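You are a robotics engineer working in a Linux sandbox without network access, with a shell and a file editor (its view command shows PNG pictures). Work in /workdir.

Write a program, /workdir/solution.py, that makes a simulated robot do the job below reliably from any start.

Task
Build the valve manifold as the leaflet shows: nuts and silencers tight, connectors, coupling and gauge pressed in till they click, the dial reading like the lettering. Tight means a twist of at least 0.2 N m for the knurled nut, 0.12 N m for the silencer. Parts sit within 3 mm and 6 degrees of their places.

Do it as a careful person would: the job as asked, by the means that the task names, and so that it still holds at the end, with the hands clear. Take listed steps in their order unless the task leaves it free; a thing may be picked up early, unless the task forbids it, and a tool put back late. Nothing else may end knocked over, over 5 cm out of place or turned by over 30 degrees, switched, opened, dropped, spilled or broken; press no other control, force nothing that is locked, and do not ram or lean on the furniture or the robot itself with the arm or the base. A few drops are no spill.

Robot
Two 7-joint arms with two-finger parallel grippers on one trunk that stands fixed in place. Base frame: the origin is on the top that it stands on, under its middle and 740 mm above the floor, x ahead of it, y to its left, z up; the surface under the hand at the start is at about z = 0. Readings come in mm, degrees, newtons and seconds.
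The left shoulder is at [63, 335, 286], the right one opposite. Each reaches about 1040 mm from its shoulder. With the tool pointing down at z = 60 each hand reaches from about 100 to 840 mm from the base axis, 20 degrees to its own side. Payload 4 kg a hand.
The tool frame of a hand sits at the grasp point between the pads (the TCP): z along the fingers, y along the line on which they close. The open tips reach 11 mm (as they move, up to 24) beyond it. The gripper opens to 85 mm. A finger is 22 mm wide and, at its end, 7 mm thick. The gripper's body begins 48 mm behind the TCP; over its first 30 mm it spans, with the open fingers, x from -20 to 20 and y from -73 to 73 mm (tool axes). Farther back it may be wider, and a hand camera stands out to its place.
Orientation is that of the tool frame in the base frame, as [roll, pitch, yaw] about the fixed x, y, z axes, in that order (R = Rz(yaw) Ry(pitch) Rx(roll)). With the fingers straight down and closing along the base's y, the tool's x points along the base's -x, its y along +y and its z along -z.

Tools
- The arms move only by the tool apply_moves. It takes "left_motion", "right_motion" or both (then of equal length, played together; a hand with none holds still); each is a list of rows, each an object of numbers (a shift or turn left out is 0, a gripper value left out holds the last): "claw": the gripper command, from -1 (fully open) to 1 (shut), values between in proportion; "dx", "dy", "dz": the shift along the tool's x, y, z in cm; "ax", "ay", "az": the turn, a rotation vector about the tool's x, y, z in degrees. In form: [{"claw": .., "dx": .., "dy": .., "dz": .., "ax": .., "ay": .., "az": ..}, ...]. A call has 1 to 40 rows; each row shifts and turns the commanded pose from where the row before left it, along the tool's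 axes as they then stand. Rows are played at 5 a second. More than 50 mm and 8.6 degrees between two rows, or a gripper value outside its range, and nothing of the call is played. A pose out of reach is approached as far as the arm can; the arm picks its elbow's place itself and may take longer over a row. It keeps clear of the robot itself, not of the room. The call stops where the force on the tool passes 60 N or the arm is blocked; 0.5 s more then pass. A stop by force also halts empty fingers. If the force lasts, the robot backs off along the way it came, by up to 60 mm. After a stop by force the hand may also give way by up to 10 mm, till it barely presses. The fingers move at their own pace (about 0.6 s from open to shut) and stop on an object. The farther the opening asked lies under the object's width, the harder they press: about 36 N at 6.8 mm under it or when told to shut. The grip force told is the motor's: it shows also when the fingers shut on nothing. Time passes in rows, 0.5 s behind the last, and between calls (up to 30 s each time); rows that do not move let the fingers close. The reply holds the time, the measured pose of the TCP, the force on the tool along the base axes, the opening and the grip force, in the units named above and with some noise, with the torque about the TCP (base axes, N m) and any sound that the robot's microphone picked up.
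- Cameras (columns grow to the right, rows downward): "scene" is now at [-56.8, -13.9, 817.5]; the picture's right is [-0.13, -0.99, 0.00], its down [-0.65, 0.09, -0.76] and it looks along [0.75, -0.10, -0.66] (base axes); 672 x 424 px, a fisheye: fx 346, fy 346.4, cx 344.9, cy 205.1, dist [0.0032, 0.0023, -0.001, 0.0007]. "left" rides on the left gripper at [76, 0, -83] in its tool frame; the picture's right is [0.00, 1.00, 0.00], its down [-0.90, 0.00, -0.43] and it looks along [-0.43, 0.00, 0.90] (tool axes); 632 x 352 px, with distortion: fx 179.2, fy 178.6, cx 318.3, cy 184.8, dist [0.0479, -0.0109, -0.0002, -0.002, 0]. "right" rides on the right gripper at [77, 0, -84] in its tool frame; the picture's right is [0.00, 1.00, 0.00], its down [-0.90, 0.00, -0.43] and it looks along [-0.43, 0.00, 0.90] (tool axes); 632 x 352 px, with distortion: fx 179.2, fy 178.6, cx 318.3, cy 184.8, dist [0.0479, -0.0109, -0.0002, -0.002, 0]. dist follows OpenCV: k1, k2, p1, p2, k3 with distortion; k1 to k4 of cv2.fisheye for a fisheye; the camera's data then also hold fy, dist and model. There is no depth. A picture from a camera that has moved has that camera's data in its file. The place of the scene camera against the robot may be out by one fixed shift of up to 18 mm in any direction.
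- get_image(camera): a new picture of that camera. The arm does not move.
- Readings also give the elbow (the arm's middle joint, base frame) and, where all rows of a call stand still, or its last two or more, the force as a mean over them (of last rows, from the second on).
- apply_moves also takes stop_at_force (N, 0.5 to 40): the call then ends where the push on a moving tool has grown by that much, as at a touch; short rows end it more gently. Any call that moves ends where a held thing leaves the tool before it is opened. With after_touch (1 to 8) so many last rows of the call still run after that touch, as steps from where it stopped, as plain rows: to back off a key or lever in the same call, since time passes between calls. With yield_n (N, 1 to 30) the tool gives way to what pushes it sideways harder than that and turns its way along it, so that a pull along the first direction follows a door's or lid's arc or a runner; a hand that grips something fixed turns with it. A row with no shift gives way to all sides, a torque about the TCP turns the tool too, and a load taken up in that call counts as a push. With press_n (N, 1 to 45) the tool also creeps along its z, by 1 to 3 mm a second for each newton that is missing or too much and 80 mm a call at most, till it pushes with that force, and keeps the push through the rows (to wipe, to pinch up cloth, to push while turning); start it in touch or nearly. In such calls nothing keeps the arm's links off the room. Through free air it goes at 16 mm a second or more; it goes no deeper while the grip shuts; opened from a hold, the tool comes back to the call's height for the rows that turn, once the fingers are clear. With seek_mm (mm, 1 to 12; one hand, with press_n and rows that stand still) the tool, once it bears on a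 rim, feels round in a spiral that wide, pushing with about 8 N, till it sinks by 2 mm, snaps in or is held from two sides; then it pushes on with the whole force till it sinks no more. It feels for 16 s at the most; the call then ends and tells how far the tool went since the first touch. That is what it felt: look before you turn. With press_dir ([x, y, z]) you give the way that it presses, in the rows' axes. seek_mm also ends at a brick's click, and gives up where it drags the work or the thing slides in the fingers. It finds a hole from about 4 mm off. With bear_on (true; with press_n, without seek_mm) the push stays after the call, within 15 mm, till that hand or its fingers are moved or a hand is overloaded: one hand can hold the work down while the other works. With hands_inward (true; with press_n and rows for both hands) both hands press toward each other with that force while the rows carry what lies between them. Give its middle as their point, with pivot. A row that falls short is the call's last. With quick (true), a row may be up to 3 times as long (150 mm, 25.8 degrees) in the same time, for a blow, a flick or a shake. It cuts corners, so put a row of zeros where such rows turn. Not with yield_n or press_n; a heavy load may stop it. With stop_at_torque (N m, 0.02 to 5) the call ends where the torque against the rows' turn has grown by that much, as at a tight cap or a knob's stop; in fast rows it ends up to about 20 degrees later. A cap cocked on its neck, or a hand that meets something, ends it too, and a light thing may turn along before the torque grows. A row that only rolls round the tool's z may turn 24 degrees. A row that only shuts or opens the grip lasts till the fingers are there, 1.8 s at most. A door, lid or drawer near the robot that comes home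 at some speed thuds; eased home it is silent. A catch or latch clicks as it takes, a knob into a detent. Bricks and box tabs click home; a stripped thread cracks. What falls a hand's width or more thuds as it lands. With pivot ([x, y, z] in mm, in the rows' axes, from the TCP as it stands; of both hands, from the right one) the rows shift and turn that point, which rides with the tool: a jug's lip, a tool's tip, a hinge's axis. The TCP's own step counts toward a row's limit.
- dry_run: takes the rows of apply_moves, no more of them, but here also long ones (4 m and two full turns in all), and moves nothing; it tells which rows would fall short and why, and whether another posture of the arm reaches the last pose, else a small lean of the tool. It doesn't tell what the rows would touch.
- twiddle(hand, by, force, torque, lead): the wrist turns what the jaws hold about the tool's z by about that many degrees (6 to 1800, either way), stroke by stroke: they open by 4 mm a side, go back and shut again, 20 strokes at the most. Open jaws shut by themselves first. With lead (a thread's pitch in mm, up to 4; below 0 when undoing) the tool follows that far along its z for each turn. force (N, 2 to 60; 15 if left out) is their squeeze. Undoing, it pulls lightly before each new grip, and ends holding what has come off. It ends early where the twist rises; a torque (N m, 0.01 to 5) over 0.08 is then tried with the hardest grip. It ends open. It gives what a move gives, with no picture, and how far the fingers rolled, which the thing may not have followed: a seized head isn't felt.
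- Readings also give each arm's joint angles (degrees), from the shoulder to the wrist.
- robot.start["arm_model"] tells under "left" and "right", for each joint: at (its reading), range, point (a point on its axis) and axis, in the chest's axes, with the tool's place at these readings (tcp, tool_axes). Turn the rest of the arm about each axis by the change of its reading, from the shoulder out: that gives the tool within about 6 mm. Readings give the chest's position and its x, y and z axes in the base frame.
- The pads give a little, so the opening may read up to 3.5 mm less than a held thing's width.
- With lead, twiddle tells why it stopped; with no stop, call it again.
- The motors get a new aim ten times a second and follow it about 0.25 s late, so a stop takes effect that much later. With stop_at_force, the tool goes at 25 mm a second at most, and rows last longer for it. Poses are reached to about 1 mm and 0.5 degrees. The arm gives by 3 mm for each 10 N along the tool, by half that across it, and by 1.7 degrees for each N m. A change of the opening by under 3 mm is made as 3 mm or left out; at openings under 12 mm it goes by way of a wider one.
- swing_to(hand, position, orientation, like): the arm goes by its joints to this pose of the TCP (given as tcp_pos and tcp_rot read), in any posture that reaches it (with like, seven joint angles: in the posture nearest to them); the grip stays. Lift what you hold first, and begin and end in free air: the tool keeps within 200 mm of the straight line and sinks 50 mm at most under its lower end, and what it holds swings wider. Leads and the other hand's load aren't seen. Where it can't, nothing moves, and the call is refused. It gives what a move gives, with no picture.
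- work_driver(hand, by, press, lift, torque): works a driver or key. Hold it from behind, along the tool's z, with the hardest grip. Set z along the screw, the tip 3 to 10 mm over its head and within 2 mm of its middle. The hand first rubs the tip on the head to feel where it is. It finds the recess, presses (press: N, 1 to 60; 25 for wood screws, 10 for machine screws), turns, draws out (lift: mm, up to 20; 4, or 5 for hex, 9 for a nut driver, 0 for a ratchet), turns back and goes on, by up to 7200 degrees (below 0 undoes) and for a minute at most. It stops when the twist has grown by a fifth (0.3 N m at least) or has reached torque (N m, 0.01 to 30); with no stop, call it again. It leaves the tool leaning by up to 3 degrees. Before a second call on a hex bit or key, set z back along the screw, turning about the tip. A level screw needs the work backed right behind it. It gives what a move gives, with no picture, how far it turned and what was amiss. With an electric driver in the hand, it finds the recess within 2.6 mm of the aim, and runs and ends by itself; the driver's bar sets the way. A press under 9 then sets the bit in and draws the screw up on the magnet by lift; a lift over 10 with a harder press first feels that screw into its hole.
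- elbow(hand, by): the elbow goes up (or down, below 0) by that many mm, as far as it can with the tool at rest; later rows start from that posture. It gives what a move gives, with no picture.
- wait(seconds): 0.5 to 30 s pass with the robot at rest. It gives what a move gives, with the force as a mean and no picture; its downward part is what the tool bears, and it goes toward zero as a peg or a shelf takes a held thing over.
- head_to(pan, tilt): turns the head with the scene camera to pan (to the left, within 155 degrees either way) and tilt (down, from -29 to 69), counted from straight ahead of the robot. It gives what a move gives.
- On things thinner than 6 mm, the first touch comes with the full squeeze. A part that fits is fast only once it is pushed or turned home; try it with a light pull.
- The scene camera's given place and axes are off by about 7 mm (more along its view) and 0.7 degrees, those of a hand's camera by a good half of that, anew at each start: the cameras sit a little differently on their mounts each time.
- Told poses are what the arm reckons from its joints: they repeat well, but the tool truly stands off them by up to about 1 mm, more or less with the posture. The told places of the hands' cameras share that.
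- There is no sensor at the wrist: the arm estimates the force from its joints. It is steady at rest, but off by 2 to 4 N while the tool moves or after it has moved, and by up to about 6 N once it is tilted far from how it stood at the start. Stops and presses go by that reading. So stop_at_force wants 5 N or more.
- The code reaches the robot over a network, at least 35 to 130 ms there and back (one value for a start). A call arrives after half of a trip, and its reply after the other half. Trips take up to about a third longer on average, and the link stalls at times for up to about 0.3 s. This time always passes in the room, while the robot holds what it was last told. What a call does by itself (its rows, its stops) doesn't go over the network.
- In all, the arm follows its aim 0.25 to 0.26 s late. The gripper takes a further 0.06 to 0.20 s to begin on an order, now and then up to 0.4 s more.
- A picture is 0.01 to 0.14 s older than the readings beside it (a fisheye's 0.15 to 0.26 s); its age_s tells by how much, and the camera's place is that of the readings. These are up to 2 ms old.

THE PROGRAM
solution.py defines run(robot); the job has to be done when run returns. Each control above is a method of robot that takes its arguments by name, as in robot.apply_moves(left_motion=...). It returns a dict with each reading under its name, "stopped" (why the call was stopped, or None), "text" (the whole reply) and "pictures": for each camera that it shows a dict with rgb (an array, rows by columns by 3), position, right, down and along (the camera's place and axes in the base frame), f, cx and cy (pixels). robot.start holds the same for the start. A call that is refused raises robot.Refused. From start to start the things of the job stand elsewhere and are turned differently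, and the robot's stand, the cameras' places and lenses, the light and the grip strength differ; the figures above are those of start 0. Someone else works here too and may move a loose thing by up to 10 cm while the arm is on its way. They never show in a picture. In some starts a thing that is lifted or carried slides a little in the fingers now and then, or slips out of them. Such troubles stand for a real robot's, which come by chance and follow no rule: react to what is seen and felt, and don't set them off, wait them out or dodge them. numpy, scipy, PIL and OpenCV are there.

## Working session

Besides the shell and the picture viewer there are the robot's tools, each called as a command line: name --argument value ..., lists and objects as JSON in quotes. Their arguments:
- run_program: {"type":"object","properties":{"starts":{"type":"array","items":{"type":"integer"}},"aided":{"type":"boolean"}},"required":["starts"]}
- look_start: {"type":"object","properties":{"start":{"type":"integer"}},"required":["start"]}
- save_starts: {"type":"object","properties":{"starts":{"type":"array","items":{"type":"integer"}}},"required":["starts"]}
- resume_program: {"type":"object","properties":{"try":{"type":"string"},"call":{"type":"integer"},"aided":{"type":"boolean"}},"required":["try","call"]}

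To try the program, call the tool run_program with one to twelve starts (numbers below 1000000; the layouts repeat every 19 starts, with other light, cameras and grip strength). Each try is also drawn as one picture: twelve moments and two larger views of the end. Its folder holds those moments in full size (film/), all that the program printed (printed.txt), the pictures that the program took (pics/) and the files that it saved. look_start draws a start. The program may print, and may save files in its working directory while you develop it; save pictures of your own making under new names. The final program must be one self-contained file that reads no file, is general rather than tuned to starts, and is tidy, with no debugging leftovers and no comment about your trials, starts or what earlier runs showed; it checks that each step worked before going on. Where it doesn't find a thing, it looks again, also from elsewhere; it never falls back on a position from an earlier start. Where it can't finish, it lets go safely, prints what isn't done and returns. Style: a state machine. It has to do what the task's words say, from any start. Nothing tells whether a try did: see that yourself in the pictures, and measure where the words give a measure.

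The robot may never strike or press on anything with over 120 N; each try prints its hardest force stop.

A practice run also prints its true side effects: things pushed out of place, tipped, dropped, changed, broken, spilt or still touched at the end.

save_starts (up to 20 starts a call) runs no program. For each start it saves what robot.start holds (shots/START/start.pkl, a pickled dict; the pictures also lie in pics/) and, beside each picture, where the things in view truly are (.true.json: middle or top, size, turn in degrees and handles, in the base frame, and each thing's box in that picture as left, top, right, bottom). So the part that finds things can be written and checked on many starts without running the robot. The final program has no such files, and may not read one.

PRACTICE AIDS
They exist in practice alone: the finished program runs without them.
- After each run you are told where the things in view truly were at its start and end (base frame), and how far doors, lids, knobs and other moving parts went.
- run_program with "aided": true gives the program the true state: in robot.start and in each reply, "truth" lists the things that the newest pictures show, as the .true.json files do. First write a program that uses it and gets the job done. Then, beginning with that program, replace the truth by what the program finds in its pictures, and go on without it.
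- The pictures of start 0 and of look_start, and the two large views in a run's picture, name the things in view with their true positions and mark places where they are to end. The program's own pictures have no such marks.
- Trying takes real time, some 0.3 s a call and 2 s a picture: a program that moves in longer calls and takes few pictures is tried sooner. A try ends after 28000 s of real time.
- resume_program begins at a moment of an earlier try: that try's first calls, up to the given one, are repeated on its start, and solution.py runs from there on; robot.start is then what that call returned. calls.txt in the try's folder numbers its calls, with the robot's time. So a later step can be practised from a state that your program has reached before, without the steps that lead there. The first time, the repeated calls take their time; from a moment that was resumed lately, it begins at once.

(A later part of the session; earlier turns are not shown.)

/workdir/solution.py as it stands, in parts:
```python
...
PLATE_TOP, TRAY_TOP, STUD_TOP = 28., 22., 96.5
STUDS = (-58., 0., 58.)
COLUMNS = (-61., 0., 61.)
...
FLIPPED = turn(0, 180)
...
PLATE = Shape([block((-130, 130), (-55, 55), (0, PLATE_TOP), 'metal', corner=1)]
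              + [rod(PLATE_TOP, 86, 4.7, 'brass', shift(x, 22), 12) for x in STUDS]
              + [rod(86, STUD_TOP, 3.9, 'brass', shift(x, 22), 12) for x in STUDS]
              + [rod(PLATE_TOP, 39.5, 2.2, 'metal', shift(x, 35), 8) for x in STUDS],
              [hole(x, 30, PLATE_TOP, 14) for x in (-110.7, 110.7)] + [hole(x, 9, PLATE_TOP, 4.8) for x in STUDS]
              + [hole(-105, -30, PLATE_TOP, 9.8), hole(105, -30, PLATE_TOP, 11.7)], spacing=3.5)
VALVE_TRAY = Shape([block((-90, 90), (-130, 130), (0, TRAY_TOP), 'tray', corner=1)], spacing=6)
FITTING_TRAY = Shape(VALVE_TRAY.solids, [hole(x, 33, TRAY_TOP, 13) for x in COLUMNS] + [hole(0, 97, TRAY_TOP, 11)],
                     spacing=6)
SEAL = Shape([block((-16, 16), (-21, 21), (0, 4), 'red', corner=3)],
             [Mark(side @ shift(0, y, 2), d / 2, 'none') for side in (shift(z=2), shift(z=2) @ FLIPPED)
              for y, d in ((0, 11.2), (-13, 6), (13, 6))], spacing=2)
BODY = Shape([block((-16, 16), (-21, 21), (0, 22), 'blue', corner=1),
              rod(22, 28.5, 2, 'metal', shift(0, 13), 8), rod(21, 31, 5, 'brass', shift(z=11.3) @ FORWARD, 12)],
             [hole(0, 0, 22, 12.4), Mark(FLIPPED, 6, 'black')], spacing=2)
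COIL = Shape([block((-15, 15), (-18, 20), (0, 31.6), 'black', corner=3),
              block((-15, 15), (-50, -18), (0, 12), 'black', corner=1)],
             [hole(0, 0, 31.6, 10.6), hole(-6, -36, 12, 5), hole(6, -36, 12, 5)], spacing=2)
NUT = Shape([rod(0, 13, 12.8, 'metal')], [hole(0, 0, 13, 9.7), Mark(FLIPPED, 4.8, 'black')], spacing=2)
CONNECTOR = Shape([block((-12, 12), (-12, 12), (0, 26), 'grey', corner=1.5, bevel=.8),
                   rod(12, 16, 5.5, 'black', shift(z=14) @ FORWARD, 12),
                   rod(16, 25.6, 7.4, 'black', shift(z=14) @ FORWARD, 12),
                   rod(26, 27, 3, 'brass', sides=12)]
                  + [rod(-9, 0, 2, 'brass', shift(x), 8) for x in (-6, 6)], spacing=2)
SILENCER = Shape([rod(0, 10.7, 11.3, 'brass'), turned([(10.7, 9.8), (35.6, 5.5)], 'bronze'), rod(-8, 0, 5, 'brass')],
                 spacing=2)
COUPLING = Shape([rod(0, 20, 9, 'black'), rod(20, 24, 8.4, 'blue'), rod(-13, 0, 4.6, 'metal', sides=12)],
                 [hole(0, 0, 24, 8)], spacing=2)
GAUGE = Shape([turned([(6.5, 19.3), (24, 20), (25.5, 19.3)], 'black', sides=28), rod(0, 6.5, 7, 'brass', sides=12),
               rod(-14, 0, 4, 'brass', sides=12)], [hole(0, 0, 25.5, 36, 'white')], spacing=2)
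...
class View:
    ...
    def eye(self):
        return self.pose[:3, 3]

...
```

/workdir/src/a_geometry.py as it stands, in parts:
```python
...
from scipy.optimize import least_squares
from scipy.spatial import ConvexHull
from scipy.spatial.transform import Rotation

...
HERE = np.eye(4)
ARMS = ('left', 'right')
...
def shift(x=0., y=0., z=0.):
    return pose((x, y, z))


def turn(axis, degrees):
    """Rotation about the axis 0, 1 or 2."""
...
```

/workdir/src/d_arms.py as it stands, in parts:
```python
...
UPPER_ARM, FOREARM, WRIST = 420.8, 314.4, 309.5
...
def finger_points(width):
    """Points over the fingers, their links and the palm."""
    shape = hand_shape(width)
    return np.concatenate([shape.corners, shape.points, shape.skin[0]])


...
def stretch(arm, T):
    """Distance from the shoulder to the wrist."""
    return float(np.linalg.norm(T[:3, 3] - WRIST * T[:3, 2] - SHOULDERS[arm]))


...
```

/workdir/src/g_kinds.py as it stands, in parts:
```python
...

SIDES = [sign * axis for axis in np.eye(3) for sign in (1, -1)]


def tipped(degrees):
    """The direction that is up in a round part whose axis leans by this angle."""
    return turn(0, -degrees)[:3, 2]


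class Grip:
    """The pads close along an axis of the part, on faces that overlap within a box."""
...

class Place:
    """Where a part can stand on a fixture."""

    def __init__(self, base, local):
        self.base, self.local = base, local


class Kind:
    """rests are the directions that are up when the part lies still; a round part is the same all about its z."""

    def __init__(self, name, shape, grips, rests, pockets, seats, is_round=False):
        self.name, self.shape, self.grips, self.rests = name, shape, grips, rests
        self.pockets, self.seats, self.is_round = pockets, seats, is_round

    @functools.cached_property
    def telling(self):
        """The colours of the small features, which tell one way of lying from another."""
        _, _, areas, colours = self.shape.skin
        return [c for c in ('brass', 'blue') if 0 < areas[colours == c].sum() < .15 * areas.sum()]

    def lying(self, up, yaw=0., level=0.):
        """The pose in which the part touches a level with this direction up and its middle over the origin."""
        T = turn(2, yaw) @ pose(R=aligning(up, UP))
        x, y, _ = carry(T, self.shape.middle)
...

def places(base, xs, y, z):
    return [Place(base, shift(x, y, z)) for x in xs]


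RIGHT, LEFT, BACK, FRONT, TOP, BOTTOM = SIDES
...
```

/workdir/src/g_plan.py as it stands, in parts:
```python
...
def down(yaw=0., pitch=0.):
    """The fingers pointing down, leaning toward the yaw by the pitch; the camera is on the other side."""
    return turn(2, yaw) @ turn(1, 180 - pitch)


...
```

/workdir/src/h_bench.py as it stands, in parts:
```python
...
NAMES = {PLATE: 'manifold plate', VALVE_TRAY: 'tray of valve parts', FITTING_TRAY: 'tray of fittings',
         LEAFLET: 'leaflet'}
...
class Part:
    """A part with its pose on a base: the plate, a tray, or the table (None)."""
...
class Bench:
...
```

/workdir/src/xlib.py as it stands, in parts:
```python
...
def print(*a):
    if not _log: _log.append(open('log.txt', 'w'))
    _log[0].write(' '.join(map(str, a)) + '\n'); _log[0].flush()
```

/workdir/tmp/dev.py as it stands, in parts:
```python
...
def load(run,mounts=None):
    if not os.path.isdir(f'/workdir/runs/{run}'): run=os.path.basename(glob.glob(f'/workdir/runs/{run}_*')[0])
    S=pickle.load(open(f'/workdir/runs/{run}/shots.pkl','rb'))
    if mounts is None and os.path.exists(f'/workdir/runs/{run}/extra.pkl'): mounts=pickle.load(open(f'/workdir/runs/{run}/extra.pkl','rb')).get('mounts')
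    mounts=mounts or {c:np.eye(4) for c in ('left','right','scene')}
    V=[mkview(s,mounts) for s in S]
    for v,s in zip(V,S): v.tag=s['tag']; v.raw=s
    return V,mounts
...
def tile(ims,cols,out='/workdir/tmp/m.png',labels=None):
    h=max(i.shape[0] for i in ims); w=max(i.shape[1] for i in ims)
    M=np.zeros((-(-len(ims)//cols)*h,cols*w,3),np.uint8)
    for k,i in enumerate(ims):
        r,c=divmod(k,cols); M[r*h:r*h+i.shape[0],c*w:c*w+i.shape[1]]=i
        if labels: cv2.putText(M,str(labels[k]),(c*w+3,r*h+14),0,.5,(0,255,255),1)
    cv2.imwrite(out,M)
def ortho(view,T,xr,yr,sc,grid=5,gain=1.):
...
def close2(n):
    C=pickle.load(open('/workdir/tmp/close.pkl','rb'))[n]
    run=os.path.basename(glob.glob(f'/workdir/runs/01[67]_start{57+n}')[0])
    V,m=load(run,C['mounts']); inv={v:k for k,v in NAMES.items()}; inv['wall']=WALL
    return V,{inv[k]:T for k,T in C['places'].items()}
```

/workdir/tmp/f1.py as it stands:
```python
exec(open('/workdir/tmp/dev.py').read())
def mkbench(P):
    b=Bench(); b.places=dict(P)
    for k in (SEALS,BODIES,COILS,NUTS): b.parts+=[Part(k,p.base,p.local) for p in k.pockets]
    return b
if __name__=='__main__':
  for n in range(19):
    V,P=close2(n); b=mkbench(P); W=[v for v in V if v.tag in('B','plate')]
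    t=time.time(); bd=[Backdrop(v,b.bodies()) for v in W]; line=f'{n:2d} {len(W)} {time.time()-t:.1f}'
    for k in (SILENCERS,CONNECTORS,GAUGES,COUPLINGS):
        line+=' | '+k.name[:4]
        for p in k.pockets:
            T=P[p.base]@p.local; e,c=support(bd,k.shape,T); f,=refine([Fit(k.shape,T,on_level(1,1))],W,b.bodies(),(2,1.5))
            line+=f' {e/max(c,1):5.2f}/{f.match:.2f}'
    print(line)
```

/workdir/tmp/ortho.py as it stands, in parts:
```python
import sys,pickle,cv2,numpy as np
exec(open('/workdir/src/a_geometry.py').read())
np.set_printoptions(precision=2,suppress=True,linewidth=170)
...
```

View /workdir/start0/pics/000_scene.png

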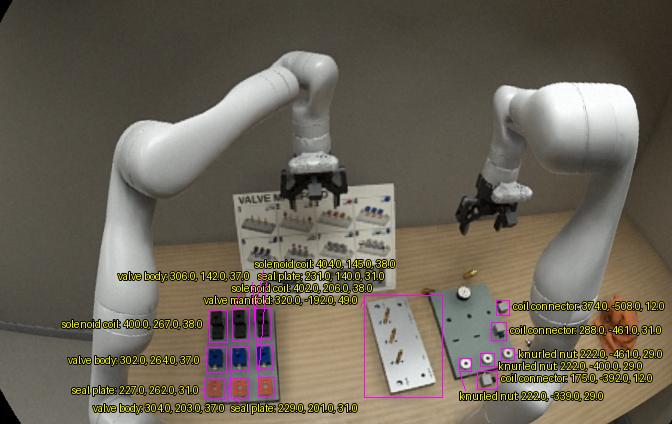

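```bash
cd /workdir; cat src/e8.py src/e9.py; ls runs | tail -30 | tr '\n' ' '
```

```text
def run(robot):
    try: main(robot)
    finally: save()
def main(robot):
    rig = Rig(robot); rig.mounts.update({k: np.array(v) for k, v in M16.items()})
    A = flat_pose(306, 339, -108) @ shift(0, 24); B = flat_pose(297, -324, -86) @ shift(.5, 41.8)
    S = {'plate': flat_pose(235, 35.7, -106.55)}; built = [(SEAL, shift(0, 22, 28)), (BODY, shift(0, 22, 32)), (COIL, shift(0, 22, 54))]
    PARK = {'left': moved(down(70), (130, 540, 360)), 'right': moved(down(110), (200, -560, 360))}
    def fetch(h, name, shape, T, G, width):
        o = 'left' if h == 'right' else 'right'; s = 1 if h == 'right' else -1
        go(rig, h, moved(T @ G, (0, 0, 150))); rig.grip(h, width + 22)
        rig.move(h, T @ G @ shift(z=-45), settle=True)
        v = snap(rig, h, name + ' pre'); f = Fit(shape, T, (3, 3, .5, 1, 1, 3)); refine([f], [v])
        print(name, 'fit', offset(T, f.pose), round(f.match, 2)); T = flat_pose(*f.pose[:2, 3], heading(f.pose) if name in ('seal', 'body', 'coil', 'conn') else heading(T), T[2, 3])
        rig.move(h, T @ G, step=15, settle=True); G = inverse(T) @ rig.tool(h); rig.grip(h, 0); print(' grip', st(rig, h))
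        rig.move(h, moved(rig.aims[h], (0, 0, 30)), step=10); rig.move(h, moved(rig.aims[h], (0, 0, 120)), settle=True)
        v = snap(rig, h, name + ' held'); f = Fit(shape, inverse(G), (2, 2, 2, 3, 3, 3), h); refine([f], [v]); print(' in hand', offset(inverse(G), f.pose), round(f.match, 2), f.spread)
        c = vec(300, -s * 40, 270)
        try:
            go(rig, o, aimcam(c + (0, 0, -30), 150, -s * 90, 85, 0))
            for yaw, pitch in ((170 * s, 0), (120 * s, 0), (s * 90, 30)):
                go(rig, h, moved(down(yaw, pitch), c)); rig.play(h, [STILL]); snap(rig, o, name + ' shown')
        except robot.Refused as e: print('refused', e)
        go(rig, o, PARK[o])
        return G
    def above(h, name, shape, seat, G, lift):
        go(rig, h, moved(S['plate'] @ seat @ G, (0, 0, lift + 80)))
        rig.move(h, moved(S['plate'] @ seat @ G, (0, 0, lift + 8)), settle=True)
        v = snap(rig, h, name + ' over'); f = Fit(PLATE, S['plate'], (2, 2, .3, .1, .1, 1)); g = Fit(shape, inverse(G), (2, 2, 2, 3, 3, 3), h)
        refine([f, g], [v], [(s, S['plate'] @ T) for s, T in built]); print(' plate', desc(f.pose), round(f.match, 2), 'in hand', offset(inverse(G), g.pose), round(g.match, 2)); S['plate'] = f.pose
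        goal = f.pose @ seat @ G
        rig.move(h, moved(goal, (0, 0, lift + 3)), settle=True)
        return goal
    def leave(h, name, shape, seat, width):
        rig.grip(h, width + 12); rig.move(h, moved(rig.aims[h], (0, 0, 70)), step=20, settle=True)
        v = snap(rig, h, name + ' left'); f = Fit(PLATE, S['plate'], (2, 2, .3, .1, .1, 1)); g = Fit(shape, S['plate'] @ seat, (2, 2, 3, 3, 3, 3))
        refine([f, g], [v], [(s, S['plate'] @ T) for s, T in built]); print(' after', desc(f.pose), offset(f.pose @ seat, g.pose), round(g.match, 2))
        built.append((shape, seat)); rig.move(h, moved(rig.aims[h], (0, 0, 80)))
    def lower(h, goal, dz, force=8, step=5):
        rig.move(h, moved(goal, (0, 0, dz)), step=step, stop_at_force=force); print(' lower', rig.tool(h)[:3, 3] - goal[:3, 3], st(rig, h))
    def press(h, goal, n, rows=5):
        rig.play(h, [STILL] * rows, press_n=n); rig.aims[h] = rig.tool(h); print(' press', n, rig.tool(h)[:3, 3] - goal[:3, 3], st(rig, h))
    h = 'left'; print(st(rig, h))
    G = mkhold(6, 25, 4, -90, 0); seat = shift(0, 22, 86)
    goal = above(h, 'nut', NUT, seat, G, 13); lower(h, goal, -2, 6, 3); snap(rig, h, 'nut on')
    for k in range(3):
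        r = rig.call('twiddle', hand=h, by=1800, force=15, lead=1.25, torque=.3); print(' twiddle', rig.tool(h)[:3, 3] - goal[:3, 3], st(rig, h), rig.joints(h)); rig.aims[h] = rig.tool(h)
        if r['stopped']: break
    leave(h, 'nut', NUT, seat, 25); go(rig, h, PARK[h]); h = 'right'
    for name, shape, T, G, w, seat, lift in (('conn', CONNECTOR, B @ shift(-61, -32, 22), mkhold(13, 24, 7, -90), 24, shift(0, -14, 66), 9), ('gauge', GAUGE, B @ shift(0, 99, 22), mkhold(10, 40, 7, -90), 40, shift(-105, -30, 28), 14), ('coupling', COUPLING, B @ shift(60, 33, 22), mkhold(10, 18, 6, -90), 18, shift(105, -30, 28), 14)):
        G = fetch(h, name, shape, T, G, w)
        goal = above(h, name, shape, seat, G, lift); lower(h, goal, -2, 6, 3)
        for n in (8, 14, 20, 28): press(h, goal, n)
        leave(h, name, shape, seat, w)
    c = S['plate'][:3, 3] + (0, 0, 50)
    for yaw, pitch in ((170, 30), (90, 35), (120, 35)):
        go(rig, h, aimcam(c, 230, yaw, pitch)); rig.play(h, [STILL]); snap(rig, h, 'end')

def run(robot):
    try: main(robot)
    finally: save()
def main(robot):
    rig = Rig(robot); rig.mounts.update({k: np.array(v) for k, v in M16.items()})
    A = flat_pose(306, 339, -108) @ shift(0, 24); B = flat_pose(297, -324, -86) @ shift(.5, 41.8)
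    S = {'plate': flat_pose(235, 35.7, -106.55)}; built = [(SEAL, shift(0, 22, 28)), (BODY, shift(0, 22, 32)), (COIL, shift(0, 22, 54))]
    PARK = {'left': moved(down(70), (130, 540, 360)), 'right': moved(down(110), (200, -560, 360))}
    def fetch(h, name, shape, T, G, width):
        o = 'left' if h == 'right' else 'right'; s = 1 if h == 'right' else -1
        go(rig, h, moved(T @ G, (0, 0, 150))); rig.grip(h, width + 22)
        rig.move(h, T @ G @ shift(z=-45), settle=True)
        v = snap(rig, h, name + ' pre'); f = Fit(shape, T, (3, 3, .5, 1, 1, 3)); refine([f], [v])
        print(name, 'fit', offset(T, f.pose), round(f.match, 2)); T = flat_pose(*f.pose[:2, 3], heading(f.pose) if name in ('seal', 'body', 'coil', 'conn') else heading(T), T[2, 3])
        rig.move(h, T @ G, step=15, settle=True); G = inverse(T) @ rig.tool(h); rig.grip(h, 0); print(' grip', st(rig, h))
        rig.move(h, moved(rig.aims[h], (0, 0, 30)), step=10); rig.move(h, moved(rig.aims[h], (0, 0, 120)), settle=True)
        v = snap(rig, h, name + ' held'); f = Fit(shape, inverse(G), (2, 2, 2, 3, 3, 3), h); refine([f], [v]); print(' in hand', offset(inverse(G), f.pose), round(f.match, 2), f.spread)
        try:
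            go(rig, o, aimcam(vec(300, 30, 255), 190, -120, 88, 8))
            for yaw in (180, 130):
                go(rig, h, moved(down(yaw, 0), (300, 30, 285))); rig.play(h, [STILL]); snap(rig, o, name + ' shown')
            go(rig, h, moved(down(170, 0), (300, -100, 285)))
        except robot.Refused as e: print('refused', e)
        go(rig, o, moved(down(20), (130, 540, 360)))
        return G
    def above(h, name, shape, seat, G, lift):
        go(rig, h, moved(S['plate'] @ seat @ G, (0, 0, lift + 80)))
        rig.move(h, moved(S['plate'] @ seat @ G, (0, 0, lift + 8)), settle=True)
        v = snap(rig, h, name + ' over'); f = Fit(PLATE, S['plate'], (2, 2, .3, .1, .1, 1)); g = Fit(shape, inverse(G), (2, 2, 2, 3, 3, 3), h)
        refine([f, g], [v], [(s, S['plate'] @ T) for s, T in built]); print(' plate', desc(f.pose), round(f.match, 2), 'in hand', offset(inverse(G), g.pose), round(g.match, 2)); S['plate'] = f.pose
        goal = f.pose @ seat @ G
        rig.move(h, moved(goal, (0, 0, lift + 3)), settle=True)
        return goal
    def leave(h, name, shape, seat, width):
        rig.grip(h, width + 12); rig.move(h, moved(rig.aims[h], (0, 0, 70)), step=20, settle=True)
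        v = snap(rig, h, name + ' left'); f = Fit(PLATE, S['plate'], (2, 2, .3, .1, .1, 1)); g = Fit(shape, S['plate'] @ seat, (2, 2, 3, 3, 3, 3))
        refine([f, g], [v], [(s, S['plate'] @ T) for s, T in built]); print(' after', desc(f.pose), offset(f.pose @ seat, g.pose), round(g.match, 2))
        built.append((shape, seat)); rig.move(h, moved(rig.aims[h], (0, 0, 80)))
    def lower(h, goal, dz, force=8, step=5):
        rig.move(h, moved(goal, (0, 0, dz)), step=step, stop_at_force=force); print(' lower', rig.tool(h)[:3, 3] - goal[:3, 3], st(rig, h))
    def press(h, goal, n, rows=5):
        rig.play(h, [STILL] * rows, press_n=n); rig.aims[h] = rig.tool(h); print(' press', n, rig.tool(h)[:3, 3] - goal[:3, 3], st(rig, h))
    h = 'left'; print(st(rig, h), rig.joints(h)); z0 = rig.tool(h)[2, 3]; t0 = rig.readings['time']
    def tq(): return rig.readings[h + '_wrist_torque']
    rig.play(h, [{'claw': claw(33)}] + [{'az': -24}] * 4); print('back', st(rig, h), rig.joints(h))
    for k in range(10):
        r = rig.play(h, [{'claw': claw(22)}] + [{'az': 24}] * 7 + [STILL, {'claw': claw(33)}] + [{'az': -24}] * 7 + [{'dz': .035}], stop_at_torque=.12)
        if k in (0, 1, 9) or r['stopped']: print('stroke', k, st(rig, h), tq(), rig.joints(h))
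        if r['stopped']: break
    snap(rig, h, 'run down')
    for k in range(6):
        r = rig.call('twiddle', hand=h, by=150, force=15, lead=.75, torque=.3); print(' twiddle', st(rig, h), rig.joints(h)[6])
        if r['stopped']: break
        rig.play(h, [{'az': -150 / 7}] * 7)
    rig.play(h, [{'az': -20}] * 3 + [{'claw': 1}, STILL, STILL]); a0 = rig.joints(h)[6]; out = []
    for k in range(14):
        r = rig.play(h, [{'az': 2}, STILL, STILL]); out.append((round(rig.joints(h)[6] - a0, 1), tq()[2], r['text'].split('heard:')[1][:12] if 'heard:' in r['text'] else ''))
    print(out)
    rig.play(h, [{'claw': claw(36)}]); rig.aims[h] = rig.tool(h)
    leave(h, 'nut', NUT, shift(0, 22, 86), 25); go(rig, h, moved(down(20), (130, 540, 360))); h = 'right'
    for name, shape, T, G, w, seat, lift, off in (('conn', CONNECTOR, B @ shift(-61, -32, 22), mkhold(13, 24, 7, -90), 24, shift(0, -14, 66), 9, (1.5, -1.2)), ('gauge', GAUGE, B @ shift(0, 97, 22), mkhold(16, 40, 7, -90), 40, shift(-105, -30, 28), 14, (2, 1.5)), ('coupling', COUPLING, B @ shift(61, 32, 22), mkhold(10, 18, 6, -90), 18, shift(105, -30, 28), 12, (-2, 2))):
        G = fetch(h, name, shape, T, G, w)
        goal = above(h, name, shape, seat, G, lift); rig.move(h, moved(goal, (*off, lift + 3)), settle=True); lower(h, moved(goal, (*off, 0)), -2, 6, 3)
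        r = rig.play(h, [STILL] * 3, press_n=28, seek_mm=4); rig.aims[h] = rig.tool(h); print(' seek', rig.tool(h)[:3, 3] - goal[:3, 3], st(rig, h), r['stopped'], [k for k in r if k not in robot.start])
        press(h, goal, 32)
        leave(h, name, shape, seat, w)
009_start36 009_start37 010_start16 011_start16 012_start16 013_start16 014_start38 014_start39 014_start42 014_start50 015_start42 016_start57 016_start58 016_start59 016_start60 016_start61 016_start62 016_start63 016_start64 016_start65 016_start66 016_start67 016_start68 017_start69 017_start70 017_start71 017_start72 017_start73 017_start74 017_start75 
```

```bash
cd /workdir; python - <<'E'
import json,glob,collections
C=collections.defaultdict(list)
for n in range(19):
    for f in glob.glob(f'shots/{n}/pics/*.true.json'):
        for t in json.load(open(f))['things']:
            C[t['name']].append((n,t))
for k,v in C.items():
    print(k,len({n for n,_ in v}), {a:b for a,b in v[0][1].items() if a!='name'})
E
cat > tmp/p0.py <<'E'
exec(open('/workdir/tmp/f1.py').read().split("if __name__")[0])
KEEP={**pickle.load(open('/workdir/tmp/partsa.pkl','rb')),**pickle.load(open('/workdir/tmp/partsb.pkl','rb'))}
inv={v:k for k,v in NAMES.items()}
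def world(n):
    V,P=close2(n); b=Bench(); b.places=dict(P); b.parts=[Part(KINDS[k],inv.get(base),T) for k,base,T in KEEP[n]]
    return b,V
E
python - <<'E'
exec(open('/workdir/tmp/p0.py').read())
ims=[]
for n in (0,1,4,6,10,12):
    b,V=world(n); S=[v for v in V if v.camera=='scene']
    o=[ortho(v,np.eye(4)@turn(2,-90),(-900,900),(-100,800),.3,grid=0) for v in S]
    w=o[0].shape[1]; im=np.hstack([o[2][:,:w//3],o[1][:,w//3:2*w//3],o[0][:,2*w//3:]]); ims.append(im)
tile(ims,2,labels=[0,1,4,6,10,12])
E
```

```text
valve manifold 19 {'centre': [320.0, -192.0, 49.0], 'size': [260.0, 110.0, 97.0], 'yaw': 3.0, 'tilt': 0, 'foot_top_z': [0.0, 97.0], 'box': [364, 295, 442, 397]}
seal plate 19 {'centre': [227.0, 262.0, 31.0], 'size': [32.0, 42.0, 4.0], 'yaw': -88.0, 'tilt': 0, 'foot_top_z': [29.0, 33.0], 'box': [205, 378, 224, 399]}
valve body 19 {'centre': [302.0, 264.0, 37.0], 'size': [32.0, 52.0, 29.0], 'yaw': -88.0, 'tilt': 0, 'foot_top_z': [22.0, 51.0], 'box': [206, 347, 226, 372]}
solenoid coil 19 {'centre': [400.0, 267.0, 38.0], 'size': [30.0, 70.0, 32.0], 'yaw': -88.0, 'tilt': 0, 'foot_top_z': [22.0, 54.0], 'box': [209, 310, 227, 342]}
knurled nut 19 {'centre': [222.0, -339.0, 29.0], 'size': [25.0, 25.0, 13.0], 'yaw': 180.0, 'tilt': 0, 'foot_top_z': [22.0, 35.0], 'box': [459, 358, 471, 371]}
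coil connector 19 {'centre': [374.0, -508.0, 12.0], 'size': [24.0, 38.0, 36.0], 'yaw': 4.0, 'tilt': 90, 'foot_top_z': [0.0, 24.0], 'box': [496, 300, 509, 315]}
silencer 2 {'centre': [309.0, -189.0, 36.0], 'size': [23.0, 23.0, 44.0], 'yaw': 180.0, 'tilt': 0, 'foot_top_z': [14.0, 58.0], 'box': [368, 138, 377, 152]}
```

View /workdir/tmp/m.png

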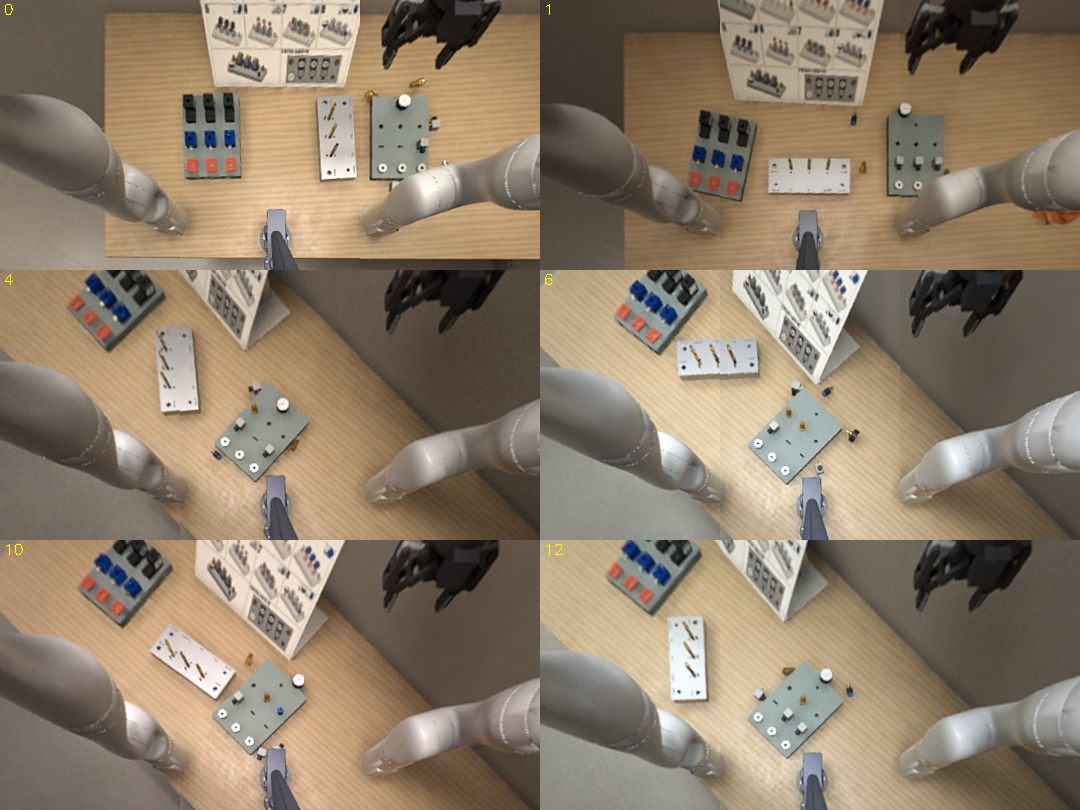

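```bash
cd /workdir; python - <<'E'
import re
p='src/a_geometry.py'; s=open(p).read(); s=s.replace("from scipy.spatial import ConvexHull\n",""); open(p,'w').write(s)
p='src/g_kinds.py'; s=open(p).read()
a=s.index('class Place:'); b=s.index('    @functools.cached_property\n    def telling')
s=s[:a]+'''class Place:
    """Where a part can stand on a fixture (or, with no base, on the table); a stud or hole guides it over the depth."""

    def __init__(self, base, local, depth=0.):
        self.base, self.local, self.depth = base, local, depth


class Thread:
    """A part touches its thread at a height over its seat; it is tightened with the torque."""

    def __init__(self, height, lead, torque):
        self.height, self.lead, self.torque = height, lead, torque


class Kind:
    """rests are the directions that are up when the part lies still; twins are turns that leave it looking the same."""

    def __init__(self, name, shape, grips, rests, pockets, seats, twins=(HERE,), thread=None, clicks=False):
        self.name, self.shape, self.grips, self.rests = name, shape, grips, rests
        self.pockets, self.seats, self.twins, self.thread, self.clicks = pockets, seats, twins, thread, clicks
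        self.is_round = len(twins) >= len(ROLLS)

'''+s[b:]
s=s.replace("SIDES = [sign * axis for axis in np.eye(3) for sign in (1, -1)]\n","SIDES = [sign * axis for axis in np.eye(3) for sign in (1, -1)]\nRIGHT, LEFT, BACK, FRONT, TOP, BOTTOM = SIDES\nROLLS = [turn(2, a) for a in range(0, 360, 15)]\n")
a=s.index('def places(')
s=s[:a]+'''def places(base, xs, y, z, depth=0.):
    return [Place(base, shift(x, y, z), depth) for x in xs]


def on_studs(z):
    return places(PLATE, STUDS, 22, z, STUD_TOP - z)


def either_way_up(twins, height):
    return twins + [shift(z=height) @ FLIPPED @ twin for twin in twins]


SILENCERS = Kind('silencer', SILENCER,
                 [Grip(0, (-11.4, 11.4), (-1, 1), (0, 10.7)), Grip(2, (-4, 4), (-4, 4), (-8, 35.6), 30)],
                 [tipped(102)], places(FITTING_TRAY, COLUMNS[:2], 33.5, TRAY_TOP, 8),
                 places(PLATE, (-110.7, 110.7), 30, PLATE_TOP, 8), ROLLS, Thread(6, 1.4, .2))
SEALS = Kind('seal plate', SEAL,
             [Grip(0, (-16, 16), (-18, 18), (0, 4)), Grip(1, (-13, 13), (-21, 21), (0, 4))],
             [TOP, BOTTOM], places(VALVE_TRAY, COLUMNS, -98.7, 29), on_studs(PLATE_TOP), either_way_up([HERE], 4))
BODIES = Kind('valve body', BODY,
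              [Grip(0, (-16, 16), (-21, 21), (0, 22)), Grip(1, (-4, 4), (-31, 21), (7, 15), 20),
               Grip(2, (-16, 16), (-21, 9), (0, 22))],
              [TOP, RIGHT, LEFT, FRONT], places(VALVE_TRAY, COLUMNS, -18.5, TRAY_TOP), on_studs(32))
COILS = Kind('coil', COIL,
             [Grip(0, (-15, 15), (-16, 18), (0, 31.6)), Grip(1, (-13, 13), (-50, 20), (0, 12), 20),
              Grip(2, (-15, 15), (-18, 20), (0, 31.6))],
             [TOP, RIGHT, LEFT, FRONT], places(VALVE_TRAY, COLUMNS, 89.4, TRAY_TOP), on_studs(54))
NUTS = Kind('knurled nut', NUT, [Grip(0, (-12.5, 12.5), (-1, 1), (0, 13)), Grip(2, (-9, 9), (-9, 9), (0, 13))],
            [TOP, tipped(90)], places(FITTING_TRAY, COLUMNS, -103.3, TRAY_TOP), on_studs(85.6),
            either_way_up(ROLLS, 13), Thread(6.3, 1., .3))
CONNECTORS = Kind('connector', CONNECTOR,
                  [Grip(0, (-12, 12), (-11, 11), (1, 25)), Grip(1, (-5, 5), (-25.6, 12), (9, 19), 10),
                   Grip(2, (-7, 7), (-2, 2), (-9, 27), 40)],
                  [RIGHT, LEFT, FRONT], places(FITTING_TRAY, COLUMNS, -30.3, TRAY_TOP, 9),
                  places(PLATE, STUDS, -14, 66, 9), clicks=True)
GAUGES = Kind('gauge', GAUGE, [Grip(0, (-20, 20), (-1, 1), (7, 24)), Grip(2, (-3, 3), (-3, 3), (-14, 25.5), 30)],
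              [tipped(90), BOTTOM], places(FITTING_TRAY, [0], 97.5, TRAY_TOP, 14),
              places(PLATE, [-105], -30, PLATE_TOP, 14), ROLLS, clicks=True)
COUPLINGS = Kind('coupling', COUPLING,
                 [Grip(0, (-9.4, 9.4), (-1, 1), (0, 20)), Grip(2, (-4, 4), (-4, 4), (-13, 24), 30)],
                 [tipped(90), BOTTOM], places(FITTING_TRAY, COLUMNS[2:], 33.5, TRAY_TOP, 13),
                 places(PLATE, [105], -30, PLATE_TOP, 13), ROLLS, clicks=True)
KINDS = (SILENCERS, SEALS, BODIES, COILS, NUTS, CONNECTORS, GAUGES, COUPLINGS)
'''
open(p,'w').write(s)
E
python - <<'E'
exec(open('/workdir/tmp/p0.py').read())
print(len(finger_points(30)))
for n in range(19):
    b,V=world(n); out=[]
    for k in (SILENCERS,NUTS):
        for s in k.seats:
            T=b.places[PLATE]@s.local@shift(z=26)@down()
            out.append('/'.join(str(round(stretch(a,T))) for a in ARMS))
    print(n,*out)
for q in (145,143.5,141): print(q,math.sqrt(UPPER_ARM**2+FOREARM**2+2*UPPER_ARM*FOREARM*math.cos(math.radians(q))))
E
```

```text
1773
0 523/234 614/416 557/290 577/334 603/382
1 295/478 483/287 350/440 397/390 446/343
2 260/513 467/541 329/515 380/520 433/530
3 454/289 662/313 517/293 570/294 624/306
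4 266/710 481/830 336/736 389/766 444/799
5 343/519 415/305 359/481 373/427 396/374
6 428/657 398/836 432/711 420/757 417/804
7 236/480 450/314 306/445 359/401 413/360
8 458/788 345/574 431/747 399/691 372/636
9 453/287 663/298 517/289 570/286 624/294
10 271/575 362/791 308/634 326/690 353/746
11 176/693 375/679 244/684 291/678 342/677
12 451/837 237/735 415/822 361/794 308/770
13 302/747 455/661 343/723 381/698 423/677
14 495/272 656/405 547/308 587/340 630/377
15 448/886 444/699 443/843 438/794 441/746
16 318/525 451/314 353/485 385/431 422/378
17 415/499 363/340 400/474 383/432 373/394
18 439/738 224/665 402/731 348/710 296/693
145 243.25532978147726
143.5 251.4363664692729
141 265.11869918700285
```

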